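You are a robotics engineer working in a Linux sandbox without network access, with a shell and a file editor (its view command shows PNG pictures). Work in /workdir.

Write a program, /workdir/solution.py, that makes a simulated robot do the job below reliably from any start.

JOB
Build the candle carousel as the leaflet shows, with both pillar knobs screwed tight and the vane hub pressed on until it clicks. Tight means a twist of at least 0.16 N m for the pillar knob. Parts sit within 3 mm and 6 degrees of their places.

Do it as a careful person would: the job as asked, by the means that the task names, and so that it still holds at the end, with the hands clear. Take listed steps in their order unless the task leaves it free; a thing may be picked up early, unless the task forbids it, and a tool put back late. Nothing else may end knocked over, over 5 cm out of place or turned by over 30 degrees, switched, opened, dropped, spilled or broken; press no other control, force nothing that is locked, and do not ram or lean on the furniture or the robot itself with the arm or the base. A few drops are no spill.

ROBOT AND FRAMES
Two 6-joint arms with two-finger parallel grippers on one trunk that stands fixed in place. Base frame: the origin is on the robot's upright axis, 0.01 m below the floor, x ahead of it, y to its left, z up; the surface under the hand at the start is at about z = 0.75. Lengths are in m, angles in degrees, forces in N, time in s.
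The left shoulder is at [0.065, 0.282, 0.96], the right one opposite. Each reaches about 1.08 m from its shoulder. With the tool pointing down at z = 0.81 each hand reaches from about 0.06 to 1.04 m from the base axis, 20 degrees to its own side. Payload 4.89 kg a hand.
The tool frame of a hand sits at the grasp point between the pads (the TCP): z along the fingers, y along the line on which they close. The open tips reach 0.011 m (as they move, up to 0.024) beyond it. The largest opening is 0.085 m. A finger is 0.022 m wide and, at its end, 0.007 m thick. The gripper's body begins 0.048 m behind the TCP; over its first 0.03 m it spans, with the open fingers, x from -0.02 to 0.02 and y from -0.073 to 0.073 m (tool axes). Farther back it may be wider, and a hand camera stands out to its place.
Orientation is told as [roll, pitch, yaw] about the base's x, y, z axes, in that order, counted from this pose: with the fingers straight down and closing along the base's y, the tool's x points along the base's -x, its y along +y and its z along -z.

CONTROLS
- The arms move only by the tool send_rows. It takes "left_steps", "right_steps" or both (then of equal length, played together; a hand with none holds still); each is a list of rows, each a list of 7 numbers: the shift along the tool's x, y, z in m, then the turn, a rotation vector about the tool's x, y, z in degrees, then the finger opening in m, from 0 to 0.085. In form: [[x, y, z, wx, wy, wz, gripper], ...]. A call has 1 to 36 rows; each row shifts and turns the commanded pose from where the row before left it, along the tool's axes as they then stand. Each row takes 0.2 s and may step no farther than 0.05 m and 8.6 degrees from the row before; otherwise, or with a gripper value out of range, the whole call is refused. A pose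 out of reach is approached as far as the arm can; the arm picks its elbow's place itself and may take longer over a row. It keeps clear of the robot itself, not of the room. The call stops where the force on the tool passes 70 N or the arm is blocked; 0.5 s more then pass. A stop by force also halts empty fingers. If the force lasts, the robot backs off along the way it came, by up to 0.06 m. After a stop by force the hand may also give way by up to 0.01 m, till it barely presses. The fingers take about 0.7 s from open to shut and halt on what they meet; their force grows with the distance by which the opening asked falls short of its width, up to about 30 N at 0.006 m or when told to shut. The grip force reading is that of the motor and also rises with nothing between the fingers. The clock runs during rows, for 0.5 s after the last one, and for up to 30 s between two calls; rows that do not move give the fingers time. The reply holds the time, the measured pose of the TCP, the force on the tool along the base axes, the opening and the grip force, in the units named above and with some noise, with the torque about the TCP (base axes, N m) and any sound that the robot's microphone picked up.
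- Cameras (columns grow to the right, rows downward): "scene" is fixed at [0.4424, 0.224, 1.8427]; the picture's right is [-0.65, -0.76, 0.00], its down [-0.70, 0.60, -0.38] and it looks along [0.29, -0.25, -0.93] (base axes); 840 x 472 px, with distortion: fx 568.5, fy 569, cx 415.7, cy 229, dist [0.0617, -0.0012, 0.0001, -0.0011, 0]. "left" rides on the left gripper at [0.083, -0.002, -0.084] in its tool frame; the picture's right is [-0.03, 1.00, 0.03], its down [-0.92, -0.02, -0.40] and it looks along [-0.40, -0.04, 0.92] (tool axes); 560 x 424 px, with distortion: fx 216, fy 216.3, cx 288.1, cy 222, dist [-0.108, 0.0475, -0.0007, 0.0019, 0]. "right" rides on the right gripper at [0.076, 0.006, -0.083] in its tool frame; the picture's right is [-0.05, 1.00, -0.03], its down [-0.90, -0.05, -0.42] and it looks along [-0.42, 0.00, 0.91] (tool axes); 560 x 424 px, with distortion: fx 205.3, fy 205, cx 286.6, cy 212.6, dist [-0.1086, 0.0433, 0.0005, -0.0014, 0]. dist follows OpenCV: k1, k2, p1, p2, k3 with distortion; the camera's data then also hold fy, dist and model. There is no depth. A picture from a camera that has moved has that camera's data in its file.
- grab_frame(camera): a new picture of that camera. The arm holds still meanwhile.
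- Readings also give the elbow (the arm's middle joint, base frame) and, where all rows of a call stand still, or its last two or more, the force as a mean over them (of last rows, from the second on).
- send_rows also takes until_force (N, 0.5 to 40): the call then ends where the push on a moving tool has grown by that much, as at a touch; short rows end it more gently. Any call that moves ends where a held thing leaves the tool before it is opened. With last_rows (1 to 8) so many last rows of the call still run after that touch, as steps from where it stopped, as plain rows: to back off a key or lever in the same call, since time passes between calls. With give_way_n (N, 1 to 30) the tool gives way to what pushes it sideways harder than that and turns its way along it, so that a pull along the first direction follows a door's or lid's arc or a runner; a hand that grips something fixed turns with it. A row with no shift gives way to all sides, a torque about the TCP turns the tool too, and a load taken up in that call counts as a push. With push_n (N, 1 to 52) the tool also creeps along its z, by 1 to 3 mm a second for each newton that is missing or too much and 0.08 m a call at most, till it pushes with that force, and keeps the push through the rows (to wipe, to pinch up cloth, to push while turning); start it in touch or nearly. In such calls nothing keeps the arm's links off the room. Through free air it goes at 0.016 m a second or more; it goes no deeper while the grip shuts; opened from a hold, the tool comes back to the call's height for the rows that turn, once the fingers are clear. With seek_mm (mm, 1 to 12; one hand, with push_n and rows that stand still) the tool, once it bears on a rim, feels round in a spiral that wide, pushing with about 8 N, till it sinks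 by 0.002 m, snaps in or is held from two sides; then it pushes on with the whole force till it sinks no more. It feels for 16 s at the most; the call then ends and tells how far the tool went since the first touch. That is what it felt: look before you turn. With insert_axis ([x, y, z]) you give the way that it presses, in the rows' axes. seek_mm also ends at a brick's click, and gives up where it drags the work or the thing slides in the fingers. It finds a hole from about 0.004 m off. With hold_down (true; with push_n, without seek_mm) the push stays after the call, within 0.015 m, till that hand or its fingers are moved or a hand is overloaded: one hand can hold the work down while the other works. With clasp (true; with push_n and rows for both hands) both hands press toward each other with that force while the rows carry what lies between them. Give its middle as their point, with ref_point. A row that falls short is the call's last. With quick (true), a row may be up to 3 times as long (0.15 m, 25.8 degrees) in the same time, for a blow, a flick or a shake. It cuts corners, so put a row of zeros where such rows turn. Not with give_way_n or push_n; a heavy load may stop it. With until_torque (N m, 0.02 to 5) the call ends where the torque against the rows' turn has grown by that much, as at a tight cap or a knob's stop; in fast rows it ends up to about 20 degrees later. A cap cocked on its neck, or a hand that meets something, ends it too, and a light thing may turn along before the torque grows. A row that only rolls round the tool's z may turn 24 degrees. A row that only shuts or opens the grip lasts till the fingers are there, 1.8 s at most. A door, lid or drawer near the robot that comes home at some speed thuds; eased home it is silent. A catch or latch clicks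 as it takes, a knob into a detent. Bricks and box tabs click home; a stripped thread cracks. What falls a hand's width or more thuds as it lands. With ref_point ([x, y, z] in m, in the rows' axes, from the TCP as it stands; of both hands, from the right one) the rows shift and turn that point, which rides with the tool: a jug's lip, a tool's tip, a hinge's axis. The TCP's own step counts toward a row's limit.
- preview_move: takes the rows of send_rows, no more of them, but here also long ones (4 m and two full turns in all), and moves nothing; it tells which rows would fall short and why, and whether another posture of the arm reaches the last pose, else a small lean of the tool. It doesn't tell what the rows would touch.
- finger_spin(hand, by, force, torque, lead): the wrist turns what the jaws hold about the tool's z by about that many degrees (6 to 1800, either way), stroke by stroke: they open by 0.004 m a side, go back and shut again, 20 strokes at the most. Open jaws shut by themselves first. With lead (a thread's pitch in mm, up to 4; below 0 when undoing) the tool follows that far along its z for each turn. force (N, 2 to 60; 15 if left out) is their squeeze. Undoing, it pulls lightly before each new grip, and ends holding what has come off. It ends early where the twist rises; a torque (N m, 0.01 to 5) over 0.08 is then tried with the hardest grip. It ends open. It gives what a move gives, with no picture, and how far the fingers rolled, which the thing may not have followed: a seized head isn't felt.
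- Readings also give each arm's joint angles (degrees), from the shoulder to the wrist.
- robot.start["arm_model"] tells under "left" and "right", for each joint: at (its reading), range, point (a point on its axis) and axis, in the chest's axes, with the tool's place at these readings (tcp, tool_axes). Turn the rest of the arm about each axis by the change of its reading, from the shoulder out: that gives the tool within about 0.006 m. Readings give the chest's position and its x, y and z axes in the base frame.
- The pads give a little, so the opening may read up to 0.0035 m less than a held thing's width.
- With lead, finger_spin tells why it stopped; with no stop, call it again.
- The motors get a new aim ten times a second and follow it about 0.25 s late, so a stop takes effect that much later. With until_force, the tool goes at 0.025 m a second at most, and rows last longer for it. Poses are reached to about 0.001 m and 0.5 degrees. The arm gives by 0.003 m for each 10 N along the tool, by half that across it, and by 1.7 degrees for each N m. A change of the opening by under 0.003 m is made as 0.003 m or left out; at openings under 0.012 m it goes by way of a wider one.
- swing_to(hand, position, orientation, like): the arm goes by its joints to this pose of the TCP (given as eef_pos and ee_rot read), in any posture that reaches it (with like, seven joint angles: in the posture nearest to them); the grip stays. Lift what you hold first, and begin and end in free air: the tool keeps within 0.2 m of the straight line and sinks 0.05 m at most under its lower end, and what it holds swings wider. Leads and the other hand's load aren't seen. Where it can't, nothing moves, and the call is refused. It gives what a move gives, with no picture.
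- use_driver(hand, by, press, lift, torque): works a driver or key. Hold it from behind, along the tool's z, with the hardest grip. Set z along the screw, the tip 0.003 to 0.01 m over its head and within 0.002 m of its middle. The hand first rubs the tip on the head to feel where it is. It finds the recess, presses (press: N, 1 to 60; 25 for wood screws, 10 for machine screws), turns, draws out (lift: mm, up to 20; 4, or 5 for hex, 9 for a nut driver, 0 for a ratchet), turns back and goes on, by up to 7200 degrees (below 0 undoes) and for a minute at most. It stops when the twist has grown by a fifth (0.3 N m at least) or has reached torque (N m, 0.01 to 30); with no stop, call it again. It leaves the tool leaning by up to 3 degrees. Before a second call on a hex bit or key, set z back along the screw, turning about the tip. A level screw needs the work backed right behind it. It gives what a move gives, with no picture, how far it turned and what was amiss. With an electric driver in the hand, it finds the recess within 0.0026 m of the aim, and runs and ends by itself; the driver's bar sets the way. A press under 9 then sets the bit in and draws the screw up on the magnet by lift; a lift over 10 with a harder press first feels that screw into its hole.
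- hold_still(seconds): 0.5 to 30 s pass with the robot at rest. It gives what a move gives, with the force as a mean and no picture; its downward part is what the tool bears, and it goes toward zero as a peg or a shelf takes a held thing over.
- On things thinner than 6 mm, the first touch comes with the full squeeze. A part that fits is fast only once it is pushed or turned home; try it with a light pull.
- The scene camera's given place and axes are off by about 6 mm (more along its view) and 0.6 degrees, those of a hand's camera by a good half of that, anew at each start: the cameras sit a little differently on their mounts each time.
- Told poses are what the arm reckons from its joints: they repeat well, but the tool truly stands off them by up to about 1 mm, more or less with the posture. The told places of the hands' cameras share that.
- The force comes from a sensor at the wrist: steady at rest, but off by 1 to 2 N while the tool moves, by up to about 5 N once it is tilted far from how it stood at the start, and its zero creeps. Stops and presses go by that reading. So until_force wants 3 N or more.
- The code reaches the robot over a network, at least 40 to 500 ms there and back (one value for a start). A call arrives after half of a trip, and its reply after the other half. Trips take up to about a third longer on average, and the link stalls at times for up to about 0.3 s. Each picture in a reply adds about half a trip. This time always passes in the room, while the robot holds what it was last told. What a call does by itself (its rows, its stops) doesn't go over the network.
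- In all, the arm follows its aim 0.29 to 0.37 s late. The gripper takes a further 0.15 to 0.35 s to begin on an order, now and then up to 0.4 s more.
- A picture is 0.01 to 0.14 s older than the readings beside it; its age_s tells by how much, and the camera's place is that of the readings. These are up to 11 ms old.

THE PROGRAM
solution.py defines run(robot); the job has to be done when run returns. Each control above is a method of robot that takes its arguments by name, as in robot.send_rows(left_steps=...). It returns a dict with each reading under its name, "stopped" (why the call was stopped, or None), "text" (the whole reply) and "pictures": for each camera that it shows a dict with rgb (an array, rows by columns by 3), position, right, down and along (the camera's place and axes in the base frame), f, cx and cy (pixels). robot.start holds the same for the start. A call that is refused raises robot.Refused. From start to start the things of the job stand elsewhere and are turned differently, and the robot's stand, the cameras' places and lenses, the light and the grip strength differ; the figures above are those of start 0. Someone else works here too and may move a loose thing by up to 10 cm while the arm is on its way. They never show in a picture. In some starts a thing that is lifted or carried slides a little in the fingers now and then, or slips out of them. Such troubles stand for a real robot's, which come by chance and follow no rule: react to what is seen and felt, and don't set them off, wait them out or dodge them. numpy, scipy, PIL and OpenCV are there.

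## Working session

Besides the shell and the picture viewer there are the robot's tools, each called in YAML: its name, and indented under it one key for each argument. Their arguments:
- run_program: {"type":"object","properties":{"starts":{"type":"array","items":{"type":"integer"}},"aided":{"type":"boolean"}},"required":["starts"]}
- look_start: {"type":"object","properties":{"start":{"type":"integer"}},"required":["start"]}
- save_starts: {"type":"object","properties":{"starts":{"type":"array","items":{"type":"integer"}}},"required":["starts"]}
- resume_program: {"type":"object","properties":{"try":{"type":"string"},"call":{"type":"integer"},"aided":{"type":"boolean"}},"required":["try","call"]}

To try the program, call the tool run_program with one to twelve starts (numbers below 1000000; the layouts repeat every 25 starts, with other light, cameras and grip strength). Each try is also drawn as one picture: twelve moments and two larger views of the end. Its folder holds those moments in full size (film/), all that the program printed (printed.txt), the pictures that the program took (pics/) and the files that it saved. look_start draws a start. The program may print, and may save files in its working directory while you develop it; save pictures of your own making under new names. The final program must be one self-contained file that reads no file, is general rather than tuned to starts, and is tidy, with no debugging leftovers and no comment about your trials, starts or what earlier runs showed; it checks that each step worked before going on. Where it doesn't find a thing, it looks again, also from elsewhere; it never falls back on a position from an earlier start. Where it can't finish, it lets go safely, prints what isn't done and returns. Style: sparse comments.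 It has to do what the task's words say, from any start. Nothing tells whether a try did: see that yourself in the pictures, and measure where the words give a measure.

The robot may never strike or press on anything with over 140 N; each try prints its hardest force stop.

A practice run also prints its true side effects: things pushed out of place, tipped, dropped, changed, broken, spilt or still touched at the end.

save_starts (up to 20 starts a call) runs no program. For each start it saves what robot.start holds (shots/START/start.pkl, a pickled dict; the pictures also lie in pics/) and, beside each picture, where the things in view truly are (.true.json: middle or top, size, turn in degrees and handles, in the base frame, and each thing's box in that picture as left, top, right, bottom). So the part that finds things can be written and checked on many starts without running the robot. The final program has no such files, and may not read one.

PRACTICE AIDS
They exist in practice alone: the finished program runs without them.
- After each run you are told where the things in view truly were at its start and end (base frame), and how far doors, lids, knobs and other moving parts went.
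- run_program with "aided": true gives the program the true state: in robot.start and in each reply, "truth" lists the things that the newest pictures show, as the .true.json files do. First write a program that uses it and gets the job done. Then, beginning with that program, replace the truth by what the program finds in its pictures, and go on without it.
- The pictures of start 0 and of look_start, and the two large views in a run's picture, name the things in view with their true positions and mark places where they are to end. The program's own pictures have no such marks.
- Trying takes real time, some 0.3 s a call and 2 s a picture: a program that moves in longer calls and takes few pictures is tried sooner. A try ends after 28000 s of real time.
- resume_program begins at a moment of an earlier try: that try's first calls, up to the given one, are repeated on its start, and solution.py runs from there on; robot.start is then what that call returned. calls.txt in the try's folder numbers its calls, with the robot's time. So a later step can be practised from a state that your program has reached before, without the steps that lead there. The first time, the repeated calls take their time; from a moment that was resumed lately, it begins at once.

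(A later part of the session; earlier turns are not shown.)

```bash
cd /workdir; sed -n 1,330p src/08_build.py
```

```text
# ---------------------------------------------------------------- building

Seats = collections.namedtuple("Seats", "bearer poses entry")
SEATS = {
    "tealight": Seats("base", [frame(cup * MM) for cup in CUPS], 6.5 * MM),
    "turntable": Seats("base", [frame(Z * 22 * MM)], 18 * MM),
    "tree": Seats("turntable", [frame(peg * MM) for peg in PEGS], 10.5 * MM),
    "snowman": Seats("turntable", [frame(peg * MM) for peg in PEGS], 10.5 * MM),
    "pillar": Seats("base", [frame((rod + Z * 22) * MM) for rod in RODS], 134 * MM),
    "crossbar": Seats("base", [frame(Z * 134 * MM)], 46 * MM),
    "knob": Seats("base", [frame((rod + Z * 151.8) * MM) for rod in RODS], 4.5 * MM),
    "hub": Seats("base", [frame(Z * 166 * MM)], 14 * MM),
    "vane": Seats("hub", [frame(polar(20, a, 14.7) * MM, Z * a) for a in np.arange(6) * 60 * DEG], 11.5 * MM),
}
LEAFLET = ["tealight", "turntable", "tree", "snowman", "pillar", "crossbar", "knob", "hub", "vane"]
SURVEY = [(0.70, -0.50, 0, 0), (0.88, -0.52, 0, 20), (0.84, -0.42, 90, 25), (0.88, -0.25, 10, 20),
          (0.82, -0.28, -90, 10), (0.85, -0.05, 30, 20), (0.70, -0.08, 0, -5), (0.68, -0.25, 165, 0)]
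PLAY = {"base": freedom(3, 0, 0, 2), "turntable": freedom(0, 0, 2.5, 8), "crossbar": freedom(0.3, 0, 0, 0.2),
        "hub": freedom(0.7, 0.3, 0.5, 8)}
IN_FINGERS = np.array([3 * MM, 0.4 * MM, 3 * MM, DEG, 6 * DEG, DEG])
SPINDLE_TIP = Z * 158 * MM
HOVER = 18 * MM
KNOB_TORQUE, KNOB_TIGHT = 0.21, 144.3 * MM


class Worker:
    """Moves the arms about the table and keeps track of the things on it."""

    def __init__(self, robot):
        self.robot, self.scene = robot, Scene()
        self.arms = [Arm(robot, side) for side in ("right", "left")]
        self.shunned, self.reserved = [], np.zeros((0, 3))

    def other(self, arm):
        return self.arms[arm is self.arms[0]]

    def the(self, kind):
        return self.scene.all(kind)[0]

    def space(self, without=None):
        return Space(self.scene, without, self.shunned)

    def holder(self):
        return next((arm for arm in self.arms if arm.held), None)

    def go(self, arm, stops):
        poses = [pose for a, b in zip([arm.aim] + stops, stops) for pose in arm.glide(a, b)]
        if poses and (not arm.follow(poses) or gap(arm.pose, stops[-1])[0] > 8 * MM):
            arm.follow([arm.aim] * 3)
            if gap(arm.pose, stops[-1])[0] > 8 * MM:
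                arm.aim = arm.pose
                raise Trouble(f"the {arm.side} arm did not arrive")

    def travel(self, arm, goal, then=()):
        """Brings the tool to the goal. The other arm makes way, also for the poses that will follow."""
        other, space = self.other(arm), self.space(arm.held)
        lowest = 0.21 * any(t.lost for t in self.scene.things)
        balls = other.body(other.aim)
        legs = apart(arm, [goal, *then], balls) and space.route(arm, goal, lowest, balls)
        if not legs and gap(other.aim, other.rest)[0] > 0.01:
            for leg in self.space(other.held).route(other, other.rest, lowest, arm.body(arm.aim)) or []:
                self.go(other, leg)
            balls = other.body(other.aim)
            legs = apart(arm, [goal, *then], balls) and space.route(arm, goal, lowest, balls)
        if not legs:
            raise Trouble(f"no free way for the {arm.side} arm")
        for leg in legs:
            self.go(arm, leg)

    def look(self, arm):
        other = self.other(arm)
        hands = [(a.hand(a.opening).shape, a.pose) for a in self.arms]
        return View(arm.picture(), arm, hands, other.body(other.pose)[:LINKS + 1])

    def audit(self, view):
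        """Marks the loose things that should show in this view and don't."""
        for thing in self.scene.things:
            if not thing.parent and thing.kind not in ("leaflet", "stand") and norm(view.eye - thing.middle) < 0.4:
                others = [t for t in self.scene.things if t is not thing]
                points = apply(thing.pose, thing.shape.skin[thing.shape.lit(thing.pose)[:24]])
                if view.unblocked(points, others).mean() > 0.8 and rating(thing, [view], others) < 0.2:
                    thing.lost |= not self.confirm(thing, [view])

    def confirm(self, thing, views):
        """Fits a resting thing anew. Returns whether it is there."""
        before, things = thing.pose, self.scene.things
        turn = 5 * (len(symmetries(thing.kind)) < 3 or thing.kind in ("hub", "rack") or lean(before) > 20 * DEG)
        refine(thing, views, freedom(3, 0, 0, turn), things)
        if rating(thing, views, things) > 0.55 * SURE.get(thing.kind, 0.48):
            return True
        thing.pose = before
        return False

    def photograph(self, turn=0.0):
        views = []
        for arm in self.arms:
            goals = [tool_pose(np.array([x, y, 1.0]) * arm.mirror, (yaw - turn) * DEG * arm.mirror[1], tilt * DEG)
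                     for x, y, yaw, tilt in SURVEY]
            for goal in goals + [arm.rest]:
                arm.grip = 0 if arm.held else WIDE
                if not self.scene.all("base"):
                    self.go(arm, [goal])
                elif arm.joints(goal) is not None and self.space(arm.held).room(arm, goal) > TRANSIT:
                    self.travel(arm, goal)
                if goal is not arm.rest:
                    views.append(self.look(arm))
        return views

    def survey(self):
        scene, views = self.scene, []
        for arm in self.arms:
            self.go(arm, [arm.rest])
        for turn in (0, 35, 70):
            views += self.photograph(turn)
            scene.survey(views)
            missing = [kind for kind in ["base", *LEAFLET] if len(scene.all(kind)) < KIT[kind]]
            if not missing:
                break
        else:
            raise Trouble("not found: " + ", ".join(missing))
        self.table = np.vstack([apply(t.pose, t.shape.cloud) if t.kind in TOPS else t.middle
                                for t in scene.things if t.kind != "leaflet"])[:, :2]
        rise = self.feel_table() - scene.height
        if abs(rise) < 6 * MM:
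            scene.height += rise
            for thing in scene.things:
                thing.pose = shifted(thing.pose, Z * rise)
        scene.calibrate(views, (3, 2, 2), 1e-6)
        for thing in scene.things:
            tilt = 4 * (lean(thing.pose) > DEG or thing.kind == "vane")
            refine(thing, best_views(thing, views, 5), freedom(2, tilt / 2, tilt, 2), scene.things, reaches=(3, 2, 2))

    def feel_table(self):
        arm, space = self.arms[1], self.space()
        floor = Floor(self.table, space.points)
        distance = norm(floor.spots - arm.root[:2], axis=1)
        spot = floor.spots[(np.minimum(floor.room(np.zeros((1, 3))), 0.06) - abs(distance - 0.78) / 5).argmax()]
        arm.grip = 0.02
        place = np.array([*spot, self.scene.height + tip_reach(arm.grip) + 0.03])
        self.travel(arm, tool_pose(place, heading(place - arm.root)))
        arm.shift(-Z * 0.02, until_force=5)
        arm.shift(-Z * 0.02, MM, until_force=3)
        height = arm.pose[2, 3] - tip_reach(arm.grip)
        arm.shift(Z * 0.03)
        return height

    def peer(self, thing, views):
        """Looks at where a thing was, from a side that these views don't have."""
        point = np.array([*thing.middle[:2], self.scene.height])
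        sights = [unit(point - view.eye) for view in views]
        options = []
        for arm in self.arms:
            for pose, sight in outlooks(arm, point, (45, 60, 75), (0.3, 0.36, 0.42)):
                if not arm.held and pose[2, 3] > self.scene.height + 0.2:
                    novelty = min([0.8] + [norm(unit(sight) - s) for s in sights])
                    options.append((6 * norm(sight) - 3 * novelty + arm.effort(pose), arm, pose))
        for _, arm, pose in sorted(options, key=lambda option: option[0]):
            arm.grip = WIDE
            if self.space().room(arm, pose) > TRANSIT:
                self.travel(arm, pose)
                return self.look(arm)
        raise Trouble(f"no view of the {thing.kind}")

    def find_lost(self):
        scene = self.scene
        for thing in [t for t in scene.things if t.lost]:
            print(f"Looking for the {thing.kind}.")
            views, region = [], (thing.middle[:2] - 0.22, thing.middle[:2] + 0.22)
            for count in (3, 2, 0):
                for _ in range(count):
                    views.append(self.peer(thing, views))
                if not count:
                    views, region = views + self.photograph(), TABLE
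                known = Scene(scene.height, [t for t in scene.things if not t.lost])
                found = known.search(thing.kind, 1, views, region)
                if found and (found[0].rating > SURE.get(thing.kind, 0.48) * (0.7 + count / 10)):
                    thing.pose, thing.lost = found[0].pose, False
                    break
            else:
                raise Unfinished(f"a {thing.kind} is nowhere to be seen")

    def pick(self, move):
        arm, thing, grasp = move.arm, move.thing, move.grasp
        arm.grip = grasp.wide
        self.shunned.append(thing.pose @ move.hold)
        self.travel(arm, backed(thing.pose @ move.hold), [thing.pose @ move.hold])
        for back in (0.06, 0.02):
            view = self.look(arm)
            thing.lost = not self.confirm(thing, [view])
            self.audit(view)
            if any(t.lost for t in self.scene.things):
                self.shunned.pop()
                raise Trouble("something has been moved")
            goal = thing.pose @ move.hold
            arm.move(backed(goal, back))
            if not arm.move(backed(goal, 0.02 * (back > 0.02)), until_force=6) and gap(arm.pose, goal)[0] > 2.5 * MM:
                arm.move(backed(goal))
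                thing.lost = True
                raise Trouble(f"the fingers met something beside the {thing.kind}")
        arm.trim(grasp.pad, apply(goal, grasp.pad))
        arm.set_grip(0)
        if not -6 * MM < arm.opening - grasp.width < (2 if grasp.final else 6) * MM:
            arm.set_grip(grasp.wide)
            arm.move(backed(goal))
            thing.lost = True
            raise Trouble(f"the {thing.kind} was not gripped properly")
        self.shunned.pop()
        thing.attach(arm)
        thing.local = inverse(move.hold)
        arm.held, arm.grasp, arm.misses = thing, grasp, 0
        arm.shift(Z * thing.sunk, 0.008)

    def release(self, arm):
        thing, grasp = arm.let_go(), arm.grasp
        arm.set_grip(arm.opening + min(8 * MM, grasp.wide - grasp.width))
        for back in (0.06, 0.04, 0.02):
            if arm.joints(backed(arm.aim, back)) is not None:
                arm.move(backed(arm.aim, back), 0.012)
                break
        return thing

    def set_down(self, arm, goal):
        thing = arm.held
        pose = goal @ inverse(thing.local)
        if thing.kind != "base":
            self.travel(arm, shifted(pose, Z * HOVER), [pose])
        arm.move(shifted(pose, -Z * 1.5 * MM), 2 * MM, until_force=3.5 + 3 * (thing.kind == "base"))
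        self.release(arm)
        thing.pose, thing.sunk = goal, 15 * MM
        thing.lost = not self.confirm(thing, [self.look(arm)])

    def spots(self, thing, space):
        """Poses in which the thing could wait on the table, in easy reach of both arms."""
        floor = Floor(self.table, np.vstack([space.points, self.reserved]))
        rest = {"vane": LYING_VANE, "turntable": resting("turntable", 0, 30)}.get(thing.kind, np.eye(4))
        rest = shifted(rest, apply(rest, thing.shape.middle) * (-1, -1, 0))
        reach = np.array([norm(floor.spots - arm.root[:2], axis=1) for arm in self.arms])
        wanted = [self.main, min(self.arms, key=lambda arm: norm(thing.place - arm.root))]
        costs = sum(ramp(reach[self.arms.index(arm)], 0.74, 1.14) * 8 for arm in wanted)
        costs += norm(floor.spots - thing.place[:2], axis=1)
        long = thing.kind in ("vane", "crossbar", "turntable")
        for spin in spins(360, 30) if long else [np.eye(4)] * 4:
            room = floor.room(apply(spin @ rest, thing.shape.cloud))
            best = (costs + 2 * ramp(room, 0.06, 0.01) + 9 * (room < 0.012)).argmin()
            if room[best] >= 0.012:
                yield shifted(spin @ rest, (*floor.spots[best], self.scene.height))
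            costs += (0.15 if long else 2) * (norm(floor.spots - floor.spots[best], axis=1) < 0.05)


class Builder(Worker):
    """Follows the leaflet."""

    def mounted(self, kind):
        return [t for t in self.scene.all(kind) if isinstance(t.parent, Thing)]

    def build(self):
        self.survey()
        self.main = min(self.arms, key=lambda arm: norm(self.the("turntable").place - arm.root))
        self.persist(self.base_is_handy, self.shift_base, 16)
        for kind in LEAFLET:
            self.persist(lambda: len(self.mounted(kind)) == KIT[kind], lambda: self.advance(kind), 14 + 6 * KIT[kind])
            print(f"Done: {kind}.")
        for arm in self.arms:
            self.travel(arm, arm.rest)

    def persist(self, done, step, tries):
        for _ in range(tries):
            try:
                self.find_lost()
                if done() and not self.holder():
                    return
                step()
            except Trouble as trouble:
                print(f"Trying again: {trouble}.")
        raise Unfinished("too many tries")

    def base_is_handy(self, pose=None, spare=0.0):
        """Whether the main arm reaches the knobs and the hub with its fingers straight down."""
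        pose = self.the("base").pose if pose is None else pose
        places = apply(pose, np.array([RODS[0] + Z * 205, RODS[1] + Z * 205, Z * 250]) * MM)
        outward = unit((pose[:3, 3] - self.main.root) * (1, 1, 0))
        return all(self.main.joints(tool_pose(place + outward * (spare + 0.008), heading(outward))) is not None
                   for place in places)

    def shift_base(self):
        """One step toward a base within reach: clears a part out of its way, or else carries it."""
        base, arm = self.the("base"), self.holder()
        if arm and arm.held is not base:
            return self.stage(arm.held)
        if arm:
            return self.set_down(arm, frame((*base.place[:2], self.scene.height), Z * heading(base.pose[:3, 0])))
        space = self.space(base)
        base.sunk = 5 * MM
        for place, blockers in self.sites(base):
            goals = [pose for spin in sorted(spins(180, 15), key=lambda spin: -spin[0, 0])
                     if self.base_is_handy(pose := shifted(base.pose @ spin, place - base.place), 0.012)]
            move = goals and space.move(self.arms, base, base.pose, base.sunk, goals[:1], base.sunk, True)
            if not move:
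                continue
            if blockers:
                self.reserved = np.vstack([apply(frame(p), base.shape.cloud) for p in np.linspace(base.place, place, 4)])
                return self.stage(blockers[0])
            self.pick(move)
            self.travel(self.other(move.arm), self.other(move.arm).rest)
            goal = shifted(move.goal @ move.hold, Z * base.sunk)
            turns = move.arm.glide(move.arm.aim, goal, 0.008, 3 * DEG)
            places = np.linspace(move.arm.aim[:3, 3], goal[:3, 3], len(turns) + 1)[1:]
            if not move.arm.follow([shifted(pose, p - pose[:3, 3]) for pose, p in zip(turns, places)]):
                raise Trouble("the base met something")
            self.reserved = self.reserved[:0]
            return self.set_down(move.arm, move.goal)
        raise Unfinished("the base can't be brought within reach")

    def sites(self, base):
        """Places for the base, the best first, each with the parts that lie in the way to it."""
        floor = Floor(self.table, np.zeros((0, 3)))
        spots = floor.spots[floor.room(ring(0.085, 0)) > 0]
        reach = {arm: norm(spots - arm.root[:2], axis=1) for arm in self.arms}
        ways = spots - base.place[:2]
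        costs = 10 * norm(ways, axis=1) + 99 * (reach[self.main] > 0.86) + (reach[self.other(self.main)] > 0.86)
        blocked = {}
        for thing in self.scene.things:
            if thing is not base:
                points = apply(thing.pose, thing.shape.cloud)[:, :2] - base.place[:2]
                points = points[thin(points, 8 * MM)]
                shares = np.clip(ways @ points.T / ((ways * ways).sum(1)[:, None] + 1e-9), 0, 1)
                distance = norm(points - shares[..., None] * ways[:, None], axis=2).min(1)
                blocked[thing] = distance < min(0.115, norm(points, axis=1).min() - MM)
```

```bash
cd /workdir; sed -n 331,620p src/08_build.py; cat dev/tplan.py dev/lib.py
```

```text
                small = thing.kind in SEATS and thing.kind not in TALL
                costs += blocked[thing] * (0.7 if small else 99)
                costs += 0.4 * (thing.kind in SEATS) * ramp(cdist(ways, points).min(1), 0.15, 0.115)
        for k in np.argsort(costs)[:(costs < 99).sum()]:
            yield np.array([*spots[k], self.scene.height]), [t for t in blocked if blocked[t][k]]

    def free_seats(self, kind):
        bearer = self.the(SEATS[kind].bearer)
        taken = [t.local[:3, 3] for t in self.scene.things if t.parent is bearer]
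        return [bearer.pose @ seat for seat in SEATS[kind].poses
                if all(norm(seat[:3, 3] - place) > 10 * MM for place in taken)]

    def mounting(self, thing, start, space):
        rise = SEATS[thing.kind].entry + HOVER
        return space.move(self.arms, thing, start, thing.sunk, self.free_seats(thing.kind), rise, True)

    def advance(self, kind):
        """One step toward the next part of this kind: picks one up, or sets the one in hand in place."""
        arm = self.holder()
        if arm:
            thing, entry = arm.held, SEATS[kind].entry
            put = self.space(thing).delivery(arm, kind, arm.grasp, inverse(thing.local), self.free_seats(kind), entry + HOVER)
            if put and arm.grasp.final and arm.misses < 2:
                return self.mount(arm, put[1])
            return self.stage(thing, onward=True)
        loose = [t for t in self.scene.all(kind) if not t.parent]
        loose.sort(key=lambda t: self.space(t).covers(t) + norm(t.middle - (0.6, 0, self.scene.height)))
        best = None
        for thing in loose:
            best = cheapest([best, self.mounting(thing, thing.pose, self.space(thing))])
            if best and best.cost < 3:
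                break
        if SEATS[kind].bearer == "turntable" and self.present_peg(loose[0], best):
            return
        if best:
            return self.pick(best)
        for thing in loose[:-1]:
            if self.staging(thing, True):
                return self.stage(thing, True)
        self.stage(loose[-1], True)

    def staging(self, thing, onward):
        arm, space, options = self.holder(), self.space(thing), []
        for spot in self.spots(thing, space):
            if arm:
                move = space.delivery(arm, thing.kind, arm.grasp, inverse(thing.local), [spot], HOVER)
            else:
                move = space.move(self.arms, thing, thing.pose, thing.sunk, [spot], HOVER, False)
            if move:
                then = onward and self.mounting(thing, spot, space)
                options.append((move[0] + (then.cost if then else 20), move))
        return options and cheapest(options)[1]

    def stage(self, thing, onward=False):
        """Picks a thing up, or lays it down, on its way to a better spot on the table."""
        move = self.staging(thing, onward)
        if not move:
            raise Unfinished(f"there is no way to handle the {thing.kind}")
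        if self.holder():
            self.set_down(self.holder(), move[1])
        else:
            self.pick(move)

    def present_peg(self, figure, move):
        """Turns the turntable by its spindle where that makes a free peg much easier to reach."""
        table, base = self.the("turntable"), self.the("base")
        before, options = table.pose, []
        for seat, side in itertools.product(self.free_seats(figure.kind)[:1], range(0, 360, 45)):
            angle = wrap(heading(base.pose[:3, 1]) + side * DEG - heading(seat[:3, 3] - base.place))
            if side % 180 != 90:
                table.pose = before @ frame(turn=Z * angle)
                then = self.mounting(figure, figure.pose, self.space(figure))
                options.append(then and (then.cost + abs(angle) / 20, angle))
        table.pose = before
        best = cheapest(options)
        if not best or move and move.cost < best[0] + 1.5:
            return False
        arm, angle = self.main, best[1]
        if len(self.free_seats(figure.kind)) == 3:
            angle = wrap(angle, 120 * DEG)
        place = apply(table.pose, SPINDLE_TIP)
        pose = tool_pose(place, heading(place - arm.root) - angle / 2)
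        arm.grip = 0.03
        self.travel(arm, shifted(pose, Z * 0.04), [pose])
        arm.move(pose, until_force=6)
        arm.set_grip(0)
        arm.move(turned(arm.aim, Z * angle, place))
        table.pose = turned(before, before[:3, 2] * angle, table.place)
        arm.set_grip(0.03)
        arm.shift(Z * 0.04)
        self.measure([self.look(arm)], [base, table])
        return True

    def watch(self, arm, point, then):
        """Sets the other hand's camera where it sees the held thing meet its seat from another side."""
        watcher, thing, space = self.other(arm), arm.held, self.space()
        balls = np.vstack([arm.body(pose) for pose in [arm.aim, *then]])
        solids = [(t.shape, t.pose) for t in self.scene.things if t is not thing]
        solids.append((arm.hand(arm.opening).shape, arm.pose))
        skin = thing.shape.skin[np.argsort(norm(thing.shape.skin[:200], axis=1))[:40]]
        points = np.vstack([apply(thing.pose, skin), ring(6 * MM, 2 * MM, point)])
        own = unit(point - apply(arm.pose, arm.lens[:3, 3]))
        candidates = [(watcher.aim, point - apply(watcher.aim, watcher.lens[:3, 3]))]
        ahead = unit(candidates[0][1]) @ (watcher.aim @ watcher.lens)[:3, :3]
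        candidates = candidates * int(ahead[2] > 0.75 and -0.6 < ahead[1] < -0.05)
        candidates += outlooks(watcher, point, (15, 28, 40, 55), (0.17, 0.21, 0.26, 0.33))
        options = sorted(((6 * norm(sight) - 1.5 * norm(np.cross(unit(sight), own)) + watcher.effort(pose), k)
                          for k, (pose, sight) in enumerate(candidates)))
        watcher.grip, rated = WIDE, []
        for cost, k in options:
            pose, sight = candidates[k]
            if len(rated) > 2 and cost > min(rated)[0] - 0.6:
                break
            if apart(watcher, [pose], balls, 0.03) and space.room(watcher, pose) > TRANSIT + 4 * MM:
                seen = in_sight(point - sight, points, solids, balls[:LINKS + 1]).mean()
                rated.append((cost + 3 * (1 - seen), k))
        for _, k in sorted(rated)[:6]:
            pose = candidates[k][0]
            legs = [[]] if pose is watcher.aim else space.route(watcher, pose, 0, arm.body(arm.aim))
            if legs:
                for leg in legs:
                    self.go(watcher, leg)
                return [arm, watcher]
        return [arm]

    def measure(self, views, bearers, thing=None):
        """Fits the bearing parts and the thing over them together, so that the cameras' errors cancel."""
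        parts = [(t, t.local, np.eye(4), PLAY[t.kind]) for t in bearers]
        if thing and thing.parent in self.arms:
            pad = frame(thing.parent.grasp.pad)
            parts.append((thing, pad, inverse(pad) @ thing.local, IN_FINGERS))
        elif thing:
            parts.append((thing, thing.local, np.eye(4), freedom(1, 1, 3, 3)))
        tolds, sigmas = [view.told for view in views], np.array([part[3] for part in parts])

        def update(x):
            changes = np.zeros(sigmas.shape)
            changes[sigmas > 0] = x[3 * len(views):]
            for view, told, shift in zip(views, tolds, x[:3 * len(views)].reshape(-1, 3)):
                view.told = shifted(told, shift)
            for (part, before, after, _), change in zip(parts, changes):
                part.local = before @ frame(change[:3], change[3:]) @ after

        pairs = [(part[0], view) for part in parts for view in views]
        solve(pairs, update, [0.7 * MM] * 3 * len(views) + [*sigmas[sigmas > 0]], self.scene.things, COARSE)
        return [agreement(part[0], views, self.scene.things) for part in parts]

    def sight(self, cameras, bearers, thing):
        """Measures a held thing and its seat, searching farther for whichever doesn't fit."""
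        views, things = [self.look(arm) for arm in cameras], self.scene.things
        parts = [*bearers, thing]
        before = [part.local for part in parts]
        scores = self.measure(views, bearers, thing)
        doubtful = [part for part, score in zip(parts, scores) if score < FITS.get(part.kind, 0.42)]
        for part in doubtful:
            fitted = part.local
            if part is thing:
                pad = frame(thing.parent.grasp.pad)
                starts = [pad @ frame((x * MM, 0, z * MM), Y * turn * DEG) @ inverse(pad) @ before[-1]
                          for x, z, turn in itertools.product((-6, 0, 6), (0, 8), (-24, -10, 0, 10, 24))]
                axes, play = thing.parent.pose @ pad, IN_FINGERS
            else:
                period = {"turntable": 120, "hub": 60}.get(part.kind, 20)
                starts = [before[parts.index(part)] @ spin for spin in spins(period, period / 8)]
                axes, play = part.pose, PLAY[part.kind]
            trials = []
            for part.local in [fitted] + starts:
                trials.append((-refine(part, views, play, things, axes, reaches=(8, 6, 4, 2)), part.local))
            part.local = cheapest(trials)[1]
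        return self.measure(views, bearers, thing) if doubtful else scores

    def mount(self, arm, goal):
        thing, base = arm.held, self.the("base")
        kind, entry = thing.kind, SEATS[thing.kind].entry
        bearer = self.the(SEATS[kind].bearer)
        bearers = [self.the(name) for name in BEARERS.get(kind, ["base"])]
        seat = inverse(bearer.pose) @ goal

        def target():
            pose = bearer.pose @ seat
            if kind in ("crossbar", "hub") and entry == SEATS[kind].entry:
                tip = apply(self.the("turntable").pose, SPINDLE_TIP)
                pose[:2, 3] = tip[:2]
            return pose

        pose = target() @ inverse(thing.local)
        self.shunned.append(pose)
        self.travel(arm, shifted(pose, Z * (entry + HOVER)), [pose, backed(pose)])
        cameras = self.watch(arm, goal[:3, 3] + Z * entry, [pose, backed(pose)])
        arm.misses += 1
        if kind == "crossbar":
            self.engage(cameras, bearers, target, entry, 30 * MM)
            entry = 22.5 * MM
        try:
            self.engage(cameras, bearers, target, entry, 0)
        except Trouble:
            if arm.held:
                arm.shift(Z * (goal[2, 3] + SEATS[kind].entry + HOVER - thing.place[2]), 0.006)
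            raise
        if kind == "hub":
            self.press_home(arm)
        if kind == "knob":
            self.tighten(arm, seat)
            seat[2, 3] = KNOB_TIGHT
        self.release(arm)
        thing.attach(bearer)
        thing.local = seat
        views = [self.look(camera) for camera in cameras]
        score = self.measure(views, bearers, thing)[-1]
        off = inverse(seat) @ thing.local
        if score < 0.25 or norm(off[:3, 3]) > 3 * MM or lean(off) > 7 * DEG:
            thing.attach(None)
            thing.sunk, thing.lost = SEATS[kind].entry + 12 * MM, score < 0.4
            raise Trouble(f"the {kind} does not sit right")
        self.shunned.clear()
        if kind != "vane":
            thing.local = seat @ frame(turn=turn_of(off) * (kind in PLAY))
        for view in views:
            self.audit(view)

    def engage(self, cameras, bearers, target, entry, end):
        """Lines the held thing up over its seat and lowers it by touch until it is `end` above it."""
        arm = cameras[0]
        thing = arm.held

        def over(height, aside=0):
            pose = shifted(target(), Z * height + aside) @ inverse(thing.local)
            if arm.joints(pose) is None or gap(pose, arm.aim)[1] > 10 * DEG:
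                arm.misses -= 0.6
                raise Trouble(f"the {thing.kind} has turned in the fingers")
            arm.move(pose, 4 * MM, until_force=6)
            arm.trim(thing.local[:3, 3], target()[:3, 3] + aside)

        def left():
            return thing.place[2] - target()[2, 3] - end

        for attempt in range(4):
            if attempt == 0:
                self.sight(cameras, bearers, thing)
                over(entry + 5 * MM)
            self.sight(cameras, bearers, thing)
            over(entry + 3 * MM, polar(1.2 * MM * (attempt > 1), attempt * math.pi + arm.misses * 1.6))
            arm.shift(-Z * min(left() + 2.5 * MM * (not end), 0.024), 1.5 * MM, until_force=4)
            for _ in range(4):
                if 1.5 * MM < left() < entry - end - 1.5 * MM:
                    step = 4 * MM if left() > 0.02 else 1.5 * MM
                    arm.shift(-Z * (left() + 2.5 * MM - 0.012 * (left() > 0.02)), step, until_force=7, give_way_n=2)
            if left() < 2.3 * MM + 2 * MM * (thing.kind == "hub"):
                return
            arm.shift(Z * (entry - end + 5 * MM - left()), 0.006)
        raise Trouble(f"the {thing.kind} does not go in")

    def press_home(self, arm):
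        light = arm.force[2]
        for _ in range(16):
            arm.shift(-Z * 2 * MM)
            if "snap" in arm.text or "click" in arm.text:
                arm.move(arm.pose)
                return
            if arm.force[2] - light > 52:
                break
        arm.move(shifted(arm.pose, Z * 0.03), 0.004)
        raise Trouble("the hub did not click")

    def tighten(self, arm, seat):
        base, knob = self.the("base"), arm.let_go()
        for _ in range(6):
            arm.read(self.robot.finger_spin(hand=arm.side, by=1800, force=15, torque=KNOB_TORQUE, lead=1.25))
            arm.aim, arm.grip = arm.pose, arm.opening
            if arm.stopped:
                break
        arm.held = knob
        if "torque asked" not in (arm.stopped or ""):
            raise Unfinished("a knob does not come tight")


class Unfinished(Exception):
    """The job can't be finished."""


LINKS = 31
FITS = {}
BEARERS = {"tree": ["base", "turntable"], "snowman": ["base", "turntable"], "crossbar": ["base", "turntable"],
           "knob": ["base", "crossbar"], "hub": ["base", "crossbar", "turntable"], "vane": ["base", "hub"]}


def run(robot):
    Builder(robot).build()
exec(open('lib.py').read())
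import io,contextlib,traceback
class Fake:
    class Refused(Exception): pass
    def __init__(s,V):
        s.P={h:tool_pose((.55,y,1.05)) for h,y in(('right',-.45),('left',.45))}; s.g={h:.085 for h in s.P}; s.t=0; s.B=None
        s.br={'right':inverse(V[0].tool)@V[0].told,'left':inverse(V[8].tool)@V[8].told}; s.V=V; s.start=s.reply(); s.pics=0
    def reply(s,stop=None):
        r=dict(stopped=stop,text='heard: snap',t=s.t)
        for h,P in s.P.items():
            r.update({h+'_eef_pos':P[:3,3],h+'_ee_rot':Rotation.from_matrix((P@inverse(DOWN))[:3,:3]).as_euler('xyz',degrees=True),h+'_wrist_force':[0,0,0],h+'_ft_torque':[0,0,0],h+'_opening':s.g[h]})
        return r
    def send_rows(s,**k):
        for h in s.P:
            for r in k.get(h+'_steps',[]):
                assert norm(r[:3])<=.05 and norm(r[3:6])<=8.6,r
                s.P[h]=s.P[h]@frame(r[:3],np.radians(r[3:6])); s.g[h]=r[6] or s.width; s.t+=max(.2,norm(r[:3])/.025*('until_force' in k))
        s.t+=.9; return s.reply()
    def finger_spin(s,**k): s.t+=140; return s.reply('torque asked')
    def grab_frame(s,camera):
        s.pics+=1; d=asdict(s.V[0]); P=s.P[camera]@s.br[camera]; d.update(position=P[:3,3],right=P[:3,0],down=P[:3,1],along=P[:3,2]); return dict(pictures={camera:d})
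class Dry(Builder):
    def survey(s):
        s.scene=s.S; s.table=np.vstack([apply(t.pose,t.shape.cloud) if t.kind in TOPS else t.middle for t in s.S.things if t.kind!='leaflet'])[:,:2]
    def audit(s,v): pass
    def confirm(s,*a): return True
    def measure(s,v,b,t=None): return [1]*5
    def pick(s,m):
        s.robot.width=m.grasp.width; s.log+=f' {m.thing.kind[:3]}{m.arm.side[0].upper()}{lean(m.thing.pose@m.hold@DOWN)/DEG:.0f}/{m.cost:.1f}'; Builder.pick(s,m)
    def set_down(s,a,g): s.log+='v'+(f'({norm(g[:3,3]-s.b0)*100:.0f}cm)' if a.held.kind=='base' else ''); Builder.set_down(s,a,g)
    def present_peg(s,*a):
        r=Builder.present_peg(s,*a); s.log+=' TW'*r; return r
    def watch(s,*a):
        r=Builder.watch(s,*a); s.log+='!nowatch'*(len(r)==1); return r
def one(n):
    M,V,S=world(n); R=Fake(V); B=Dry(R); B.S=S; B.log=''; B.b0=S.all('base')[0].place.copy(); t0=time.process_time(); o=io.StringIO()
    try:
        with contextlib.redirect_stdout(o): B.build()
        e='OK'
    except Unfinished as x: e='FAIL '+str(x)
    except Exception: e=traceback.format_exc()[-900:]
    tr=collections.Counter(l for l in o.getvalue().split('\n') if l.startswith('Try'))
    return f'{n} {e} cpu{time.process_time()-t0:.0f} t{R.t:.0f} p{R.pics}{B.log} {dict(tr) or ""}'
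if __name__=='__main__':
    ns=[int(a) for a in sys.argv[1:]] or SV
    if len(ns)==1:
        import cProfile,pstats
        p=cProfile.Profile(); print(p.runcall(one,ns[0])); pstats.Stats(p).strip_dirs().sort_stats('cumtime').print_stats(r'0\d_',22)
    else:
        import multiprocessing as mp
        for s in mp.get_context('fork').Pool(2).imap(one,ns): print(s,flush=True)
import os; os.environ['OPENBLAS_NUM_THREADS']='1'
import glob,pickle,sys,time,json
for f in sorted(glob.glob('/workdir/src/*.py')): exec(compile(open(f).read(),f,'exec'))
np.set_printoptions(precision=4,suppress=True,linewidth=200)
hand_shape=lambda g,l:Hand(g,l).shape
class Mnt:
    def __init__(s,fix=None): s.fix=np.eye(4) if fix is None else fix
def pview(f,mounts):
    c=pickle.load(open(f,'rb')); T=frame(c['tool'][0]); T[:3,:3]=c['tool'][1]
    v=View(c,mounts[c['hand']]); v.blockers=[(hand_shape(c['g'],inverse(T)@v.told),T)]; v.name=f.split('/')[-1]; v.hand=c['hand']; v.tool=T; return v
def asdict(v):
    P=v.pose; return dict(rgb=v.rgb,position=P[:3,3],right=P[:3,0],down=P[:3,1],along=P[:3,2],f=v.focal[0],fy=v.focal[1],cx=v.centre[0],cy=v.centre[1],dist=v.dist)
def overlay(v,things,others=(),size=420,pad=12,found=False,box=None):
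    uv=np.vstack([v.project(apply(t.pose,t.shape.points)) for t in things]); lo,hi=np.maximum(uv.min(0)-pad,0),np.minimum(uv.max(0)+pad,v.size)
    if box is not None: lo,hi=np.array(box[:2]),np.array(box[2:])
    k=size/max((hi-lo).max(),10); c=(lo+hi)/2; M=np.array([[k,0,size/2-k*c[0]],[0,k,size/2-k*c[1]]])
    im=cv2.warpAffine(v.rgb,M,(size,size),flags=cv2.INTER_CUBIC)[:,:,::-1].copy()
    for t in things:
        o=Outline(t,v,others)
        if len(o.points)<4: continue
        for p in o.pixels()@M[:,:2].T+M[:,2]: cv2.circle(im,(int(p[0]*16),int(p[1]*16)),10,(255,255,0),-1,cv2.LINE_AA,4)
    cv2.putText(im,getattr(v,'name',''),(2,12),0,.4,(0,255,0)); return im
def grid(ims,cols,out='/workdir/tmp/a.png'):
    ims=list(ims)
    while len(ims)%cols: ims.append(ims[0]*0)
    cv2.imwrite(out,np.vstack([np.hstack(ims[i:i+cols]) for i in range(0,len(ims),cols)]))
from ortho import truth
import re
NAMES={'carousel base':'base','fir tree':'tree','cream tealight':'tealight'}
def survey(n):
    M={h:Mnt() for h in('right','left')}; V=[]
    for i,c in enumerate(pickle.load(open(f'/workdir/data/s{n}.pkl','rb'))):
        v=View(c,M[c['hand']]); v.blockers=[(hand_shape(c['g'],inverse(c['tool'])@v.told),c['tool'])]; v.name=f'{n}:{i}'; v.tool=c['tool']; V.append(v)
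    return M,V
SV=sorted(int(re.findall(r'\d+',f)[-1]) for f in glob.glob('/workdir/data/s*.pkl'))
def eul(p): return Rotation.from_matrix(p[:3,:3]).as_euler('xyz',degrees=True).round(1)
def world(n):
    M,V=survey(n); w=pickle.load(open(f'/workdir/data/w{n}.pkl','rb')); S=Scene(); S.height=w['z']; S.things=[Thing(k,p) for k,p in w['things']]
    for h in M: M[h].fix=w['fix'][h]; balance(M[h],[v for v in V if v.mount is M[h]],S.height)
    return M,V,S
```

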